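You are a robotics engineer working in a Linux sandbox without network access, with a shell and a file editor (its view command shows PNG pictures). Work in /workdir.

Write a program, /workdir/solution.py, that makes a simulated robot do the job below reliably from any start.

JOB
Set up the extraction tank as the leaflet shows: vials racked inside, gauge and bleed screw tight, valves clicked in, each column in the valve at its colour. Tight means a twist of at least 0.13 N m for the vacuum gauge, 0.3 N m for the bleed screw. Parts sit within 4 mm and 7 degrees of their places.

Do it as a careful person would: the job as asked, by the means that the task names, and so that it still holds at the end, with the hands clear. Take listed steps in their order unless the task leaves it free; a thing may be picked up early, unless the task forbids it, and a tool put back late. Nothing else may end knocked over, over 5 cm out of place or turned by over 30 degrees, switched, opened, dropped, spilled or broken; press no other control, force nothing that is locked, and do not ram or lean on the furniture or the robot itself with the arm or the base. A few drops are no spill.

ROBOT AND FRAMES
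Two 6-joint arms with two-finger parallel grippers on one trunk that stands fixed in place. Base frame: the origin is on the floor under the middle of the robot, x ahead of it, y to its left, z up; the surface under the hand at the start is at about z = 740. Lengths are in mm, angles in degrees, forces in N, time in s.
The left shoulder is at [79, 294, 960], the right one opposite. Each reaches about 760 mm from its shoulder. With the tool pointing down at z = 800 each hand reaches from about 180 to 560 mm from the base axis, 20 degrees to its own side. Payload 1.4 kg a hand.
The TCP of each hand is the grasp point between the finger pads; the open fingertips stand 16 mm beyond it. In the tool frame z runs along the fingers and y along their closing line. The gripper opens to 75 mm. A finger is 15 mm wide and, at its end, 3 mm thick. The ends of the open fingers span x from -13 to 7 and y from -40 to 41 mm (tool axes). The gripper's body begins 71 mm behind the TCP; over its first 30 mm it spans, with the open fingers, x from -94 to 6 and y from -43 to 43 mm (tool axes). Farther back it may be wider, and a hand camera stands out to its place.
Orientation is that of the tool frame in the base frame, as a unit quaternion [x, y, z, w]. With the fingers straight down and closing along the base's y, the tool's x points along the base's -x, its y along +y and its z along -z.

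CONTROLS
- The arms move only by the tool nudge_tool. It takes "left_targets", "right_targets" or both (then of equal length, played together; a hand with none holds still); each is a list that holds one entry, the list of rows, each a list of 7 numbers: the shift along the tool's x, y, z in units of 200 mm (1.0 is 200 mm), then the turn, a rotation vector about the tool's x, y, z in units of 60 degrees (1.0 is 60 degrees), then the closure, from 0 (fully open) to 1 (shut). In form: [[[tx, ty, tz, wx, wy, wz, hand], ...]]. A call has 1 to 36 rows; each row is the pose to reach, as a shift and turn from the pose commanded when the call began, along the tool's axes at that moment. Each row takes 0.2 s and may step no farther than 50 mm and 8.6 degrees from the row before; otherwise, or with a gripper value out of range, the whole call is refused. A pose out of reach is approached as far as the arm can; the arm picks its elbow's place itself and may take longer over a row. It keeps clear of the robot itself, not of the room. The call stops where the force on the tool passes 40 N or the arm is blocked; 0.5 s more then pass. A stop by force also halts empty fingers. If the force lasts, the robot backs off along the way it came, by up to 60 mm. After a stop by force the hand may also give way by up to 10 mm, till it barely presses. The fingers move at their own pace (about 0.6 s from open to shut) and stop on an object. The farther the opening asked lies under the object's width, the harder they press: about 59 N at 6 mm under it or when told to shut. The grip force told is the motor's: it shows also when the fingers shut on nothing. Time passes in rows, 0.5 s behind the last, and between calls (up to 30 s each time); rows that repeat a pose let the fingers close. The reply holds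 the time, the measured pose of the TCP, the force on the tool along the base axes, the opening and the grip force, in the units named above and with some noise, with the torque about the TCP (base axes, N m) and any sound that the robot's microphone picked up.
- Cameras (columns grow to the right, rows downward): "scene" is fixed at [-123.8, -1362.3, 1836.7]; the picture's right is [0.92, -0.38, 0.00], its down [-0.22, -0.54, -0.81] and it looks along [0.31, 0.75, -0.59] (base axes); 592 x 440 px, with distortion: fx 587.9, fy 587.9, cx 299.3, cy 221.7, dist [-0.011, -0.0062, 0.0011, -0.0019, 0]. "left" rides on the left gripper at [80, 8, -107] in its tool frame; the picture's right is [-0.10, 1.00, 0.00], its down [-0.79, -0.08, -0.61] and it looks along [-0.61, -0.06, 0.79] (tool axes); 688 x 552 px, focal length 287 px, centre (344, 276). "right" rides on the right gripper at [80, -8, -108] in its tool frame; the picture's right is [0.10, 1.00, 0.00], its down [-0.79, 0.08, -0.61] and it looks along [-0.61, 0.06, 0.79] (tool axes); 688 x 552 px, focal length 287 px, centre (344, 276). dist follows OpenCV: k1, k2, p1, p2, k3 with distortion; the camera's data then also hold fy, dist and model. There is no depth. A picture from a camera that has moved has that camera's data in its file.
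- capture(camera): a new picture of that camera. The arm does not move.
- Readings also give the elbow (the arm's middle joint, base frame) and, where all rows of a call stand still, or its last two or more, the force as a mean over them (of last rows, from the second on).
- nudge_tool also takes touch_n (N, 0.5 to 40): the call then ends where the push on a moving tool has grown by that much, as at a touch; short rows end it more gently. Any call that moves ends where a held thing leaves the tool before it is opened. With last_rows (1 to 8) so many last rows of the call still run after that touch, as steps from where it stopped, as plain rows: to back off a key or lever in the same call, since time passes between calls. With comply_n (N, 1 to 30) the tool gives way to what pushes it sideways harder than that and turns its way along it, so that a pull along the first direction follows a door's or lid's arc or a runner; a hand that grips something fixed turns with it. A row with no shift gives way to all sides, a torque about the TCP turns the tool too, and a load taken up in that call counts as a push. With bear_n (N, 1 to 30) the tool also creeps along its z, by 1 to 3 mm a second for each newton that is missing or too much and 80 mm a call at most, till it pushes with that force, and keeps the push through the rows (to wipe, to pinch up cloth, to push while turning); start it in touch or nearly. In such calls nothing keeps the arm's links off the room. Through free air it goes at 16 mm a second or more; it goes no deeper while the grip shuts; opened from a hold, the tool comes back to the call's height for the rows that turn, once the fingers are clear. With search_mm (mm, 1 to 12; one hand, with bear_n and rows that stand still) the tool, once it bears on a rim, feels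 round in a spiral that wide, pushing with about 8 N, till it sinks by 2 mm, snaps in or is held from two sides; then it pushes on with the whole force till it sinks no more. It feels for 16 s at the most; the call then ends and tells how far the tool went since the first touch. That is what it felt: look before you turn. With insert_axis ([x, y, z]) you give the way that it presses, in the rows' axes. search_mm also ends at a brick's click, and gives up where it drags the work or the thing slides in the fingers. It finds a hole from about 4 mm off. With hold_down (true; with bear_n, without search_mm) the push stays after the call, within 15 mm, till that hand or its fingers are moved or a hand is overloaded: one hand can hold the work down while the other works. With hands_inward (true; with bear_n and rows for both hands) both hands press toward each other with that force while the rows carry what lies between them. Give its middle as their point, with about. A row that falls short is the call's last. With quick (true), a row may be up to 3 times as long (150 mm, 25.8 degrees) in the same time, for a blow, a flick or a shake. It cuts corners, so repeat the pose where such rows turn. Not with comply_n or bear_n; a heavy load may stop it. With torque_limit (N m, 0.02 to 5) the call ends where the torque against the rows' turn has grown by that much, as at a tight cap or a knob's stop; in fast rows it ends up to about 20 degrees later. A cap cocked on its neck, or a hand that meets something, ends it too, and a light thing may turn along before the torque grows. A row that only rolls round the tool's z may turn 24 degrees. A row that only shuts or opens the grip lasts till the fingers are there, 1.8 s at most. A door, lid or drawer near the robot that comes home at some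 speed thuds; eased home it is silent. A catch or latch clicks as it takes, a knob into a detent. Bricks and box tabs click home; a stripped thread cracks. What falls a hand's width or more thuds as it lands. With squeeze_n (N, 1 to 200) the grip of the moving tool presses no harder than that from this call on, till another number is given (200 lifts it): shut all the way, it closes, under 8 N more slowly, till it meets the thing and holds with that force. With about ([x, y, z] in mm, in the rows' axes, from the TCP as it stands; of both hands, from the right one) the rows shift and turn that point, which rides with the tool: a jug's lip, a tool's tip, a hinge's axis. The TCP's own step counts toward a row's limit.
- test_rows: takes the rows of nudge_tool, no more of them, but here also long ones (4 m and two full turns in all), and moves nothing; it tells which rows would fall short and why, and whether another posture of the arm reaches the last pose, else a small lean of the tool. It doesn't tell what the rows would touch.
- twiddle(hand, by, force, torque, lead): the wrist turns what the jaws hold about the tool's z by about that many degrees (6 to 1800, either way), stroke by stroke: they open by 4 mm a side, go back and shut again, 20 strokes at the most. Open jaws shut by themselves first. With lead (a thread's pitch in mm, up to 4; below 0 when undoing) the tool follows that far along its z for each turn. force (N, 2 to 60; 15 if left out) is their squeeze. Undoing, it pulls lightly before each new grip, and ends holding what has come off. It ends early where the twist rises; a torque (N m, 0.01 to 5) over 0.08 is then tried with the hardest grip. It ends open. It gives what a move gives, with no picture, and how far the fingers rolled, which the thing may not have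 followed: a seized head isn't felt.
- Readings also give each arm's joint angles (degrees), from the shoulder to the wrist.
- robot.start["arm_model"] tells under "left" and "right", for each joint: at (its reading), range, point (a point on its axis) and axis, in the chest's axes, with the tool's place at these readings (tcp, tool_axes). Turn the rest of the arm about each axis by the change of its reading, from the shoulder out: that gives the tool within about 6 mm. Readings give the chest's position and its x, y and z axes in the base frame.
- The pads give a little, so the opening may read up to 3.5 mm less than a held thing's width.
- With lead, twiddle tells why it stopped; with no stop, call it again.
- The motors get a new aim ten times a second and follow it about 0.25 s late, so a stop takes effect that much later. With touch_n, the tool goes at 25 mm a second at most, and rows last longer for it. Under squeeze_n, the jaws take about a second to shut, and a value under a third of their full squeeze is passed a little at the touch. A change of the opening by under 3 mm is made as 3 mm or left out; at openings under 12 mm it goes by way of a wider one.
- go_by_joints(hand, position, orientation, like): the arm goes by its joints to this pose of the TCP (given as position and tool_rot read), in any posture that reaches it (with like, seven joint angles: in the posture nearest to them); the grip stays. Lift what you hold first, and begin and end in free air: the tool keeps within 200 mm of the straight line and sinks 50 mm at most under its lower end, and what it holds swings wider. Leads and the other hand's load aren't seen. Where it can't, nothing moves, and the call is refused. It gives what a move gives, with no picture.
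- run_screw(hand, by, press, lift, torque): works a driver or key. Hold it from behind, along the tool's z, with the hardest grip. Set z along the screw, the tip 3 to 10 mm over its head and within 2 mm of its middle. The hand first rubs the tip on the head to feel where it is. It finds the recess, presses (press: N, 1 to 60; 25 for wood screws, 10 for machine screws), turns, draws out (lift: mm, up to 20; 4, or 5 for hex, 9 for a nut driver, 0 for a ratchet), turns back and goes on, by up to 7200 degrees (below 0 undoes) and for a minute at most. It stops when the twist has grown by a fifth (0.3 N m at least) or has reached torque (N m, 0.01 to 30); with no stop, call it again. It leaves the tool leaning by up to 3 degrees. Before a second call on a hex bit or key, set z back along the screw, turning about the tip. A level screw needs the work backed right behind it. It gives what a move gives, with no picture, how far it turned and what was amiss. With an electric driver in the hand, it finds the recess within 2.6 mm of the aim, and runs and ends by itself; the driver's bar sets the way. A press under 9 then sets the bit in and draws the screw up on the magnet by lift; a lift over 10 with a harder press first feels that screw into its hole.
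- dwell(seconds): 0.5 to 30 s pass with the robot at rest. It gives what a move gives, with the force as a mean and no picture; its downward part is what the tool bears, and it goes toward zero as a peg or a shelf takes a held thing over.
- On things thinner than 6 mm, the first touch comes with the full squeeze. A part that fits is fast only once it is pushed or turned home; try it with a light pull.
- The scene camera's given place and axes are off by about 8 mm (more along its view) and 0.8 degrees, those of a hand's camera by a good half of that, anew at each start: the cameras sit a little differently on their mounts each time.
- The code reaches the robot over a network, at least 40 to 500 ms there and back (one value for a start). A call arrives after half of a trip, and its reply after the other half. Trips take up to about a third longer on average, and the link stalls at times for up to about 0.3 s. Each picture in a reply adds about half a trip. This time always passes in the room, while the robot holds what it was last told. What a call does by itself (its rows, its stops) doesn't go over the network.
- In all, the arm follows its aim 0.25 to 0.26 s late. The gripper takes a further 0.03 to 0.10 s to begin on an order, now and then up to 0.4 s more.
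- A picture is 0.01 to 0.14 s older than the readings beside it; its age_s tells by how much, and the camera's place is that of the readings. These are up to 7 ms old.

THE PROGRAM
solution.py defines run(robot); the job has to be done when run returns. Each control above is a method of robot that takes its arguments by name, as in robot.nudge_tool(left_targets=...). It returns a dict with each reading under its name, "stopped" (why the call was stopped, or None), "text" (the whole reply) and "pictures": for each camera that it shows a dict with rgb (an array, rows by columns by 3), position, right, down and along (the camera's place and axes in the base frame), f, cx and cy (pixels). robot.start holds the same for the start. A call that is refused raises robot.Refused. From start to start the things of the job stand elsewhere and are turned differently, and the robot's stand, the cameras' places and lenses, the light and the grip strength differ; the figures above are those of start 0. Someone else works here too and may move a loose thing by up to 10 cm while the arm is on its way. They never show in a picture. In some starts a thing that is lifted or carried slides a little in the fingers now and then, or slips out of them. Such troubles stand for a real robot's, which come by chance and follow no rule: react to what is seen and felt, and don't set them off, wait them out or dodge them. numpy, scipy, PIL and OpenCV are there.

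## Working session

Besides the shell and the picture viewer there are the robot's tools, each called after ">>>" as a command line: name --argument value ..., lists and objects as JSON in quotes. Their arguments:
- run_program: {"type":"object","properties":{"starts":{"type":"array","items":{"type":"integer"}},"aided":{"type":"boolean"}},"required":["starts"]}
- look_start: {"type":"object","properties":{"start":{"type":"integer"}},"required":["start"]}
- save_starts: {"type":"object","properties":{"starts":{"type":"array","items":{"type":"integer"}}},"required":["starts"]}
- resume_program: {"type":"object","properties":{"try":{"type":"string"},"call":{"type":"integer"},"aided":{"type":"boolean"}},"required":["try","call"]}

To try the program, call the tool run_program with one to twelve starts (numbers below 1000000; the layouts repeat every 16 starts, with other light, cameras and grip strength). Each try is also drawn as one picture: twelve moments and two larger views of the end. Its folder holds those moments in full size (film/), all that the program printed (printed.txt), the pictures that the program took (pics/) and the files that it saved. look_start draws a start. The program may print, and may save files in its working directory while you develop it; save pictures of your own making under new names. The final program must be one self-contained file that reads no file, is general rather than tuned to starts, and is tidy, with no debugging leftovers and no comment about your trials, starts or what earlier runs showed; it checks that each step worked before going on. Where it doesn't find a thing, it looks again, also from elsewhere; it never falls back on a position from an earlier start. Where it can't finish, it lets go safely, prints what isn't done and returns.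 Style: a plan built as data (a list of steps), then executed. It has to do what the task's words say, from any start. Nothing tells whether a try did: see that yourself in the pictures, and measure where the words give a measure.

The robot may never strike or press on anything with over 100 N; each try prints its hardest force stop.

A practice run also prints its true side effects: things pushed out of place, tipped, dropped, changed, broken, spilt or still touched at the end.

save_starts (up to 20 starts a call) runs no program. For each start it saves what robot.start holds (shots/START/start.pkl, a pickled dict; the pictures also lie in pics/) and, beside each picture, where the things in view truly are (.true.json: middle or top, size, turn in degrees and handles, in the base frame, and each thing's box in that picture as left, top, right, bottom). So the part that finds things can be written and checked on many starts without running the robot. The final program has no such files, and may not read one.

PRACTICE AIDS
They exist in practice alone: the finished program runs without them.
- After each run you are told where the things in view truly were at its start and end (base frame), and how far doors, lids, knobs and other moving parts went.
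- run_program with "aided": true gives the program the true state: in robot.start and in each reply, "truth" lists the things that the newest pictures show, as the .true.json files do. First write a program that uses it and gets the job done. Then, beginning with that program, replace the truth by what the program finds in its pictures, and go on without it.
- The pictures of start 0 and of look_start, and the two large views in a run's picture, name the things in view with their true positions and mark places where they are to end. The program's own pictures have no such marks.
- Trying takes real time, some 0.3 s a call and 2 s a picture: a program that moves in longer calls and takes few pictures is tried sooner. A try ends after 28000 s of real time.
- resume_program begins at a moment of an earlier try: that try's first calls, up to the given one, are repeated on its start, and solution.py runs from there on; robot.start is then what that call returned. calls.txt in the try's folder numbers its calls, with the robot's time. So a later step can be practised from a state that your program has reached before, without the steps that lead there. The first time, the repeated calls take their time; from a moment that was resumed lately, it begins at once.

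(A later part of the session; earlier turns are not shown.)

```bash
cd /workdir; for s in {0..15}; do echo -n "$s old: "; sed -n "$((s+1))p" /tmp/before.txt | sed 's/left/l/g;s/right/r/g'; echo -n "   new: "; awk '/STEP column 1/{f=1} f' /tmp/dry$s.txt | awk '/ plan /{match($0,/(left|right) a-?[0-9]+/); a=substr($0,RSTART,RLENGTH); match($0,/cost [0-9.]+/); printf "%s %s %s",a,substr($0,RSTART+5,RLENGTH-5),($0~/STOP/?"STOP ":"")} / carry /{printf "%s|",$7}' | sed 's/left/l/g;s/right/r/g'; echo; done
```

```text
0 old: l a-15 2.7 |r a30 3.1 |l a30 3.0 |r a45 5.2 |r a-15 2.3 |
   new: r a30 2.8 y15|l a45 5.0 y-60|l a30 2.9 y-60|r a-15 2.8 y-240|l a-15 2.7 y60|
1 old: r a45 4.8 |r a-15 2.9 |l a55 6.9 |r a-15 2.1 |r a45 5.5 |
   new: r a45 7.6 y-0|r a-15 2.0 y-255|l a55 6.1 y-60|r a-15 2.1 y-255|l a45 5.1 y-60|
2 old: l a-15 2.1 |l a-15 2.7 |l a-15 2.6 |l a30 3.7 |l a30 3.3 |
   new: l a30 3.0 y-45|l a-15 3.4 y60|l a-15 2.6 y60|l a-15 1.9 y75|l a-15 2.2 y75|
3 old: l a-15 1.6 |l a-30 3.4 |l a15 3.1 |r a30 3.0 |l a30 3.5 |
   new: l a-30 3.2 y-165|l a-30 3.2 y60|l a30 2.9 y-60|l a-30 2.4 y75|l a-15 1.6 y75|
4 old: r a30 2.8 |r a-15 2.0 |r a45 5.3 |r a-15 2.1 |r a-15 1.9 |
   new: r a-15 1.9 y90|r a15 2.9 y60|l a45 5.0 y-60|r a-15 1.9 y-255|r a30 3.6 y-60|
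5 old: l a30 2.7 |r a-15 2.1 |r a45 5.2 |r a30 3.2 |r a30 3.2 |
   new: r a30 2.8 y0|r a30 3.4 y-60|l a45 4.8 y-60|r a-15 2.1 y-240|l a30 2.9 y-60|
6 old: l a30 2.7 |r a-15 2.1 |l a30 5.0 |r a120 15.6 STOP|r a65 8.8 |r a-30 2.9 |
   new: r a30 2.8 y15|r a120 19.3 STOP y90|r a65 10.5 y-15|l a30 3.5 y-60|r a-15 2.1 y-240|l a30 2.9 y-60|
7 old: l a-15 2.6 |l a-30 3.0 |l a30 3.0 |l a30 3.0 |l a30 4.2 |
   new: l a30 2.8 y-45|l a30 2.9 y-60|l a30 2.9 y-60|l a-15 2.9 y75|l a-15 2.6 y75|
8 old: l a15 2.7 |r a30 3.0 |l a30 3.0 |l a30 3.0 |r a30 3.1 |
   new: r a30 2.8 y15|l a30 2.9 y-60|l a30 2.9 y-60|r a30 3.4 y-255|l a30 2.9 y-60|
9 old: l a15 2.8 |l a-15 2.8 |l a30 3.0 |l a30 3.0 |l a30 3.0 |
   new: l a30 2.8 y-45|l a30 2.8 y-60|l a30 2.9 y-60|l a-15 2.1 y60|l a-15 2.3 y60|
10 old: l a15 2.5 |r a-45 8.5 |l a30 3.0 |r a-15 1.9 |l a105 12.1 STOP|r a-38 5.8 |
   new: l a120 12.9 STOP y-90|r a-38 6.7 y-240|r a-15 1.9 y-240|l a30 2.8 y-60|r a-45 8.1 y-210|l a-15 2.6 y60|
11 old: l a30 2.8 |r a30 3.0 |l a45 5.2 |r a30 3.2 |r a45 5.2 |
   new: r a45 4.8 y15|r a30 4.4 y60|l a45 4.9 y-45|l a30 2.9 y-60|l a30 2.9 y-60|
12 old: l a30 2.8 |l a30 3.0 |l a30 4.3 |r a-15 2.5 |r a55 6.6 |
   new: l a45 4.9 y-60|r a-15 2.6 y-255|l a30 2.9 y-60|l a30 2.8 y-60|l a30 2.9 y-60|
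13 old: r a15 2.6 |r a-15 3.5 |r a30 3.2 |r a-15 2.2 |r a45 5.3 |
   new: r a45 4.8 y15|r a15 2.8 y60|l a30 4.2 y-60|r a-15 2.9 y-225|r a-15 2.1 y-225|
14 old: l a30 3.1 |r a30 3.1 |r a55 6.6 |r a45 5.3 |r a30 3.2 |
   new: r a30 2.8 y15|r a45 5.6 y-45|l a45 4.9 y-45|r a-15 3.6 y-240|l a30 4.5 y-60|
15 old: l a-15 2.3 |l a30 3.1 |l a55 10.1 |l a30 3.1 |l a45 7.0 |
   new: l a30 3.9 y-45|l a30 2.9 y-60|l a55 9.4 y-45|l a30 2.9 y-60|l a-15 2.6 y75|
```

```bash
cd /workdir; ls; wc -l src/*.py
```

```text
dev
old
pics
runs
shots
solution.py
src
src_ctx3
src_v10
src_v12
src_v13
src_v14
src_v15
src_v18
src_v19
start0
v
   307 src/a_motion.py
   188 src/b_shapes.py
   515 src/c_sight.py
   280 src/d_search.py
   178 src/e_room.py
   428 src/f_eyes.py
   234 src/g_grips.py
   563 src/h_hands.py
   196 src/i_job.py
  2889 total
```

```bash
cd /workdir; cat src/d_search.py
```

```text
# ---------------------------------------------------------------- finding things

def marks(tone, weight, x=(0,), y=(0,), z=(0,), beside=(0,)):
    """Points of a thing that show a tone (or, with a weight below zero, don't); beside is across the line of sight."""
    points = np.array([[a, b, c, d] for a in x for b in y for c in z for d in beside], float)
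    return tone, weight, points


def both(*values):
    return [sign * value for value in values for sign in (-1, 1)]


def block_marks(tone, x, y, z):
    return [marks(tone, 1, both(x - 6, 0.62 * x, x / 5), both(y - 6), [z]),
            marks(tone, -0.6, both(x - 15, x / 3), both(y + 12), [z / 2]), marks(tone, -0.4, both(x + 12), both(6), [z / 2])]


MARKS = {
    "lid": [marks(colour, 0.2, [x - 5, x + 5], both(28), [12]) for x, colour in zip(SLOTS, COLOURS)],
    "rack": block_marks("teal", 121, 30, 3) + [marks("teal", 0.5, both(85, 51, 17), both(8), [52])],
    "tank": [marks("black", 0.6, both(135, 90, 30), both(45), [7]), marks("black", 0.4, both(126, 80, 30), both(35), [92]),
             marks("floor", 0.4, both(110, 60, 20), both(15), [13]), marks("black", -0.6, both(110, 60, 20), both(15), [13])],
    "strip": block_marks("slate", 118, 16, 14) + [marks("black", 0.3, STORES, z=[14])],
    "tray": block_marks("slate", 118, 19, 24) + [marks("brown", 0.3, STORES, z=[30])],
    "vial": [marks("brown", 1, z=[30, 45, 58], beside=both(3)), marks("brown", -0.7, z=[30, 45, 58], beside=both(12)),
             marks("brown", -0.2, z=[82])],
    "gauge": [marks("white", 1, both(8), both(8), [33]), marks("brass", 0.5, z=[3], beside=both(4)),
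              marks("black", 0.4, z=[20], beside=both(19)), marks("white", -0.7, z=[33], beside=both(23)),
              marks("black", -0.2, z=[20], beside=both(27))],
    "screw": [marks("brass", 1, z=[18, 26], beside=both(7)), marks("brass", -0.7, z=[18, 26], beside=both(18)),
              marks("brass", -0.4, z=[-18, 50])],
    "valve": [marks("black", 1, z=[15, 22, 28], beside=both(2.5)), marks("black", -0.8, z=[15, 22, 28], beside=both(11)),
              marks("black", -0.25, z=[42]), marks("black", -0.25, z=[3]), marks("white", 0.15, z=[4])],
    **{colour: [marks(colour, 1, z=[29, 38, 47], beside=both(3)), marks(colour, -0.6, z=[29, 47], beside=both(12)),
                marks(colour, -0.4, z=[12, 66]), marks("white", 0.3, z=[16, 62, 68])] for colour in COLOURS},
}
TILTS = {"vial": [0, 0, 90], "valve": [90, 90, 0, 180], "gauge": [0, 0, 0, 54, 90, 180], "screw": [0, 0, 0, 74, 90, 180],
         **{colour: [0, 0, 90, 90, 55, 180] for colour in COLOURS}}
TELLTALES = {"lid": 5, "gauge": 2}                # how many of a thing's first marks a search may start from
HOLDERS = {"strip": (5, 14), "tray": (5, 24)}     # the heights of a hole's floor and of its mouth
HOLDER_OF = {"vial": "tray", "valve": "strip", **dict.fromkeys(COLOURS, "strip")}
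SLOPPY = {"black": 0.14, "white": 0.05, "floor": 0.02}
# The height that a thing is most nearly mirrored about, and the gain of support and the amount of edges that show it reversed.
ENDS = {"valve": (21, 0.17, 30), "screw": (13, 0.1, 40), **dict.fromkeys(COLOURS, (38.75, 0.035, 85))}


def is_reversible(kind, T):
    """Whether a thing with a frame might just as well be the other way round."""
    return kind == "screw" or kind in ENDS and abs(T[2, 2]) < 0.6


def end_for_end(kind):
    return frame([0, 0, 2 * ENDS[kind][0]], np.diag([1.0, -1.0, -1.0]))


def likeness(image, tone, gloss=0.0, ceiling=np.inf):
    """From 0 to 1: how much each pixel looks like a tone, in light or shade."""
    own = np.log(np.minimum(np.array(TONES[tone]) + gloss, ceiling) + 0.06).astype(np.float32)
    logs = np.log(image + np.float32(0.06)) - own
    light = logs.mean(-1)
    hue = ((logs - light[..., None]) ** 2).sum(-1) / (0.012 + 0.4 * norm(own - own.mean()) + SLOPPY.get(tone, 0)) ** 2
    darker, lighter = {"black": (1.5, 0.22), "white": (0.17, 1.0), "slate": (0.5, 0.25), "floor": (0.2, 0.3)}.get(tone, (0.7, 0.4))
    return np.exp(-0.5 * (hue + (light / np.where(light < 0, darker, lighter)) ** 2))


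class Relief:
    """How high over the bench something can rest at each place: on top of some things, or else at a given level."""

    def __init__(self, things, level=0.0):
        self.heights = np.full((100, 200), level)
        for thing in things:
            cloud = apply(thing.pose(), thing.shape.cloud)
            np.maximum.at(self.heights, self.cells(cloud[:, :2]), cloud[:, 2] - BENCH)
        raised = self.heights[self.heights > 3]
        self.levels = raised if len(raised) else [level]

    def cells(self, places):
        return tuple(np.clip(places / 10 + [0, 100], 0, [99, 199]).astype(int).T)

    def __call__(self, places):
        return self.heights[self.cells(places)]


def enlarged(coarse):
    return cv2.resize(coarse, None, fx=COARSE, fy=COARSE, interpolation=cv2.INTER_NEAREST)


class Search:
    """Looks for things in several pictures by scoring a great many poses."""

    def __init__(self, belief, views, relief=None):
        self.belief, self.views, self.relief = belief, views, relief
        self.eyes = [view.eye() for view in views]
        self.random = np.random.default_rng(0)
        self.maps = {}
        self.covers = [belief.rendering(view) for view in views]

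    def map(self, k, tone):
        """Likeness to a tone; not a number where a known thing accounts for that tone."""
        if (k, tone) not in self.maps:
            depth, colour, _ = self.covers[k]
            known = cv2.dilate((np.isfinite(depth) & (likeness(colour, tone) > 0.3)).astype(np.uint8), np.ones((2, 2)))
            view, glosses = self.views[k], (0, 0.22) if tone in COLOURS else (0,)
            like = np.max([likeness(view.image, tone, gloss, view.ceiling) for gloss in glosses], 0).astype(np.float16)
            like[enlarged(known) > 0] = np.nan
            self.maps[k, tone] = like
        return self.maps[k, tone]

    def holes(self, kind):
        """Where a thing of a kind could stand in a holder."""
        holders = [thing for thing in self.belief.known() if thing.kind == HOLDER_OF.get(kind)]
        return [apply(holder.pose(), [x, 0, 0])[:2] for holder in holders for x in STORES]

    def frames(self, kind, poses):
        """Places, axes and hidden heights for rows of x and y of the middle, heading and tilt."""
        shape, levels = SHAPES[kind], np.zeros((len(poses), 2))
        if self.relief is not None:
            ahead = shape.half[0] * np.c_[np.cos(np.radians(poses[:, 2])), np.sin(np.radians(poses[:, 2]))] * (shape.radius > 60)
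            levels[:, 0] = np.max([self.relief(poses[:, :2] + share * ahead) for share in (-0.8, -0.4, 0, 0.4, 0.8)], 0)
        for hole in self.holes(kind):
            levels[(np.linalg.norm(poses[:, :2] - hole, axis=1) < 5) & (poses[:, 3] == 0)] = HOLDERS[HOLDER_OF[kind]]
        R = Rotation.from_euler("ZY", poses[:, 2:], degrees=True).as_matrix()
        lowest = (R[:, 2] @ shape.extremes.T).min(1)
        return np.c_[poses[:, :2] - (R @ shape.centre)[:, :2], BENCH + levels[:, 0] - lowest], R, levels[:, 1]

    def score(self, kind, poses):
        places, R, _ = self.frames(kind, poses)
        total, count = np.zeros(len(poses)), np.zeros(len(poses))
        local = np.vstack([points for _, _, points in MARKS[kind]])
        centres = (places[:, None] + local[:, :3] @ R.transpose(0, 2, 1)).astype(np.float32)
        for k, (view, eye) in enumerate(zip(self.views, self.eyes)):
            beside = unit(np.cross(R[:, :, 2], places - eye[:3, 3])).astype(np.float32)
            pixels, ahead = view.project(eye.astype(np.float32), centres + local[:, 3:].astype(np.float32) * beside[:, None])
            u, v = np.clip(pixels + 0.5, 0, view.size - 1).astype(int).transpose(2, 0, 1)
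            shown = view.inside(pixels) & (ahead[..., 2] > 40) & (self.covers[k][0][v // COARSE, u // COARSE] > ahead[..., 2] - 6)
            first, worth, seen = 0, 0, 0
            for tone, weight, points in MARKS[kind]:
                part = slice(first, first + len(points))
                first = part.stop
                like = self.map(k, tone)[v[:, part], u[:, part]].astype(np.float32)
                valid = shown[:, part] & ~np.isnan(like)
                worth = worth + weight * np.where(valid, like - 0.25 * (weight > 0), 0).mean(1)
                seen = seen + (weight > 0) * weight * valid.mean(1)
            total += np.maximum(worth, -0.1)
            count += seen
        return total / (count + 0.8)

    def seeds(self, kind, count, zone):
        """Random poses that each bring one of the thing's marks onto a pixel of its tone."""
        poses = []
        for k, (view, eye) in enumerate(zip(self.views, self.eyes)):
            tone, _, points = MARKS[kind][k % TELLTALES.get(kind, 1)]
            v, u = np.nonzero((self.map(k, tone) > 0.45) & (enlarged(self.covers[k][0]) > 130))
            if len(u):
                pick = self.random.integers(len(u), size=4 * count // len(self.views))
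                rays = view.rays(eye, np.c_[u[pick], v[pick]])
                tries = np.c_[np.zeros((len(pick), 2)), self.random.uniform(-180, 180, len(pick)),
                              self.random.choice(TILTS.get(kind, [0]), len(pick))]
                tries[::2, 2] = 90 * np.round(tries[::2, 2] / 90) + wrap(tries[::2, 2], 90) / 4
                places, R, _ = self.frames(kind, tries)
                mark = places + np.einsum("nij,nj->ni", R, points[self.random.integers(len(points), size=len(pick)), :3])
                if self.relief is not None:
                    mark[:, 2] += self.random.choice(self.relief.levels, len(pick)) - self.relief(tries[:, :2])
                reach = (mark[:, 2] - eye[2, 3]) / np.minimum(rays[:, 2], -1e-3)
                tries[:, :2] = eye[:2, 3] + reach[:, None] * rays[:, :2] - mark[:, :2]
                poses.append(tries[zone(tries[:, :2]) & (reach < 650)])
        poses = np.vstack(poses + [np.zeros((0, 4))])
        crowd = np.unique(poses[:, :2] // 12, axis=0, return_inverse=True, return_counts=True)
        return poses[np.argsort(self.random.random(len(poses)) * crowd[2][crowd[1].ravel()] ** 0.7)[:count]]

    def varied(self, kind, poses, mm):
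        """Poses near the given ones; when the scatter is wide, some small things get another way to rest."""
        shape, count = SHAPES[kind], len(poses)
        poses, noise = poses.copy(), self.random.normal(size=(count, 5)) * mm
        if mm > 3 and shape.radius < 60:
            poses[::2, 2:] = np.c_[self.random.uniform(-180, 180, count), self.random.choice(TILTS.get(kind, [0]), count)][::2]
        along = np.radians(poses[:, 2])
        poses[:, :2] += noise[:, :2] + 2 * (shape.radius > 60) * noise[:, 4:] * np.c_[np.cos(along), np.sin(along)]
        poses[:, 2] += noise[:, 2] * 60 / shape.radius
        poses[:, 3] += noise[:, 3] * 30 / shape.radius * (poses[:, 3] % 180 > 0)
        return poses

    def hunches(self, kind, best):
        """Poses worth a try even if they score poorly: a holder one hole along from its best ones, a small thing in a hole."""
        if kind in HOLDERS:
            return [pose + np.r_[shift * spin(pose[2])[:2, 0], 0, 0] for pose in best[:4] for shift in both(STORES[3])]
        return [np.r_[hole, 0, 0] for hole in self.holes(kind)]

    def candidates(self, kind, wanted, zone):
        """The best poses at places apart from each other."""
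        shape = SHAPES[kind]
        poses = self.seeds(kind, 3000 + 250 * wanted, zone)
        if not len(poses):
            return []
        scores = self.score(kind, poses)
        for mm in (6, 5, 4, 3, 2, 1.4, 1):
            order = np.argsort(-scores)
            poses, scores = poses[order], scores[order]
            free, groups = np.ones(len(poses), bool), []
            while free.any() and len(groups) < (3 if mm > 4 else 1) * wanted:
                offsets = poses[:, :2] - poses[free.argmax(), :2]
                if shape.radius > 60:
                    offsets = offsets @ spin(poses[free.argmax(), 2])[:2, :2] * [0.12, 0.6]
                near = free & (np.linalg.norm(offsets, axis=1) < 13 + 0.2 * shape.radius * (shape.radius < 60))
                near &= (poses[:, 3] == 0) == (poses[free.argmax(), 3] == 0)
                groups.append(np.resize(np.flatnonzero(near)[:6], 60 if mm > 4 else 150))
                free &= ~near
            tries = self.varied(kind, poses[np.concatenate(groups)], mm)
            poses, scores = np.vstack([poses, tries]), np.r_[scores, self.score(kind, tries)]
        poses = poses[[group[0] for group in groups]]
        poses = np.vstack([poses, [pose for pose in self.hunches(kind, poses) if zone(pose[None, :2])[0]] or poses[:0]])
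        return [(score, frame(place, R), hidden)
                for k, (score, place, R, hidden) in enumerate(zip(self.score(kind, poses), *self.frames(kind, poses)))
                if score > (0.03 if k < len(groups) else -0.05)]

    def verify(self, kind, T, hidden):
        """Fits the edges in the nearest pictures; gives the thing and the share of its edges that are there."""
        thing = Thing(kind, None)
        thing.local, thing.sunk_to = T, BENCH + hidden + 1
        lengthwise = np.r_[T[:3, 0] * 8 * (kind in HOLDERS), 0, 0, 0]
        doubt, fits = resting_doubt(thing, 3) + np.outer(lengthwise, lengthwise), []
        middle = apply(T, thing.shape.centre)
        for k in np.argsort([norm(eye[:3, 3] - middle) for eye in self.eyes]):
            view = self.views[k]
            self.belief.advance(view.readings)
            fit = Fit(view, thing, thing.local, doubt + self.belief.slack(view.hand, middle), self.belief.scene())
            if fit.amount > 5:
                fits.append(fit)
                if fit.support > 0.5:
                    gain = doubt @ np.linalg.inv(doubt + self.belief.slack(view.hand, middle) + 1e-9 * np.eye(6))
                    thing.local = twisted(thing.local, gain @ fit.moved, apply(thing.local, thing.shape.centre))
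                    doubt = doubt - gain @ (doubt - np.linalg.inv(np.linalg.inv(fit.doubt) + fit.weight) @ gain.T)
                    doubt = (doubt + doubt.T) / 2
            if len(fits) == 4:
                break
        return thing, sum(fit.amount * fit.support for fit in fits) / (sum(fit.amount for fit in fits) + 6)

    def starts(self, kind, T, thorough):
        """Frames to fit a candidate from: either way round if that is in doubt, and a lying valve at any heading."""
        starts = [T, T @ end_for_end(kind)] if is_reversible(kind, T) else [T]
        if thorough and kind == "valve" and len(starts) > 1:
            poses = np.array([[*apply(T, SHAPES[kind].centre)[:2], heading(T[:3, 2]) + angle, 90] for angle in range(0, 360, 30)])
            starts += [frame(place, R) for place, R, _ in zip(*self.frames(kind, poses))]
        return starts

    def find(self, wanted, zone, thorough):
        """For counts of kinds, the best things that don't overlap; a thorough search tries more of them and asks for less."""
        rated = []
        for kind, count in wanted.items():
            for rank, (score, T, hidden) in enumerate(self.candidates(kind, 2 * count + (22 if thorough else 2), zone)):
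                thing, support = max((self.verify(kind, start, hidden) for start in self.starts(kind, T, thorough and rank < 8)),
                                     key=lambda pair: pair[1])
                cloud = apply(thing.local, thing.shape.cloud)
                cloud = cloud[cloud[:, 2] > thing.sunk_to]
                room = np.min([np.full(len(cloud), -0.5)] + [other.shape.distance(apply(inverse(other.pose()), cloud))
                                                             for other in self.belief.known()], 0)
                support += 0.08 * (hidden > 0) - 0.05 * (0.25 < abs(thing.local[2, 2]) < 0.98) + 0.5 * (score - 0.15) * thing.big
                support -= 0.03 * max(-room.min() - 2, 0) + 2 * max(np.mean(room < -0.5) - 0.1, 0)
                if support > (0.46 - 0.08 * thing.big if thorough else 0.62 - 0.12 * thing.big):
                    rated.append((support + (1.0 if thorough else 0.5) * score, thing))
        found = []
        for _, thing in sorted(rated, key=lambda pair: -pair[0]):
            apart = all(other.shape.distance(apply(inverse(other.pose()), thing.middle()[None]))[0] > 1
                        for other in found + self.belief.known() if other.kind not in ("tank", "rack"))
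            if apart and sum(other.kind == thing.kind for other in found) < wanted[thing.kind]:
                found.append(thing)
        return found


def resting_doubt(thing, mm, share=1.0):
    """How unsure the pose is of a thing that lies, is perched or stands in a holder or on the bench; share scales all but its place."""
    lowest = apply(thing.pose(), thing.shape.extremes)[:, 2].min()
    if lowest > max(BENCH + 4, thing.sunk_to):
        return spread([mm, mm, 4 * share], [6 * share, 6 * share, 60 * mm / thing.shape.radius])
    if abs(thing.pose()[2, 2]) < 0.98:
        return spread([mm, mm, 1.5 * share], [5 * share, 5 * share, 60 * mm / thing.shape.radius])
    if thing.sunk_to > BENCH + 5:
        return spread([mm, mm, 0.5 * share], [1.5 * share, 1.5 * share, 1])
    return spread([mm, mm, 0.3 * share], [0.15 * share, 0.15 * share, 40 * mm / thing.shape.radius])
```

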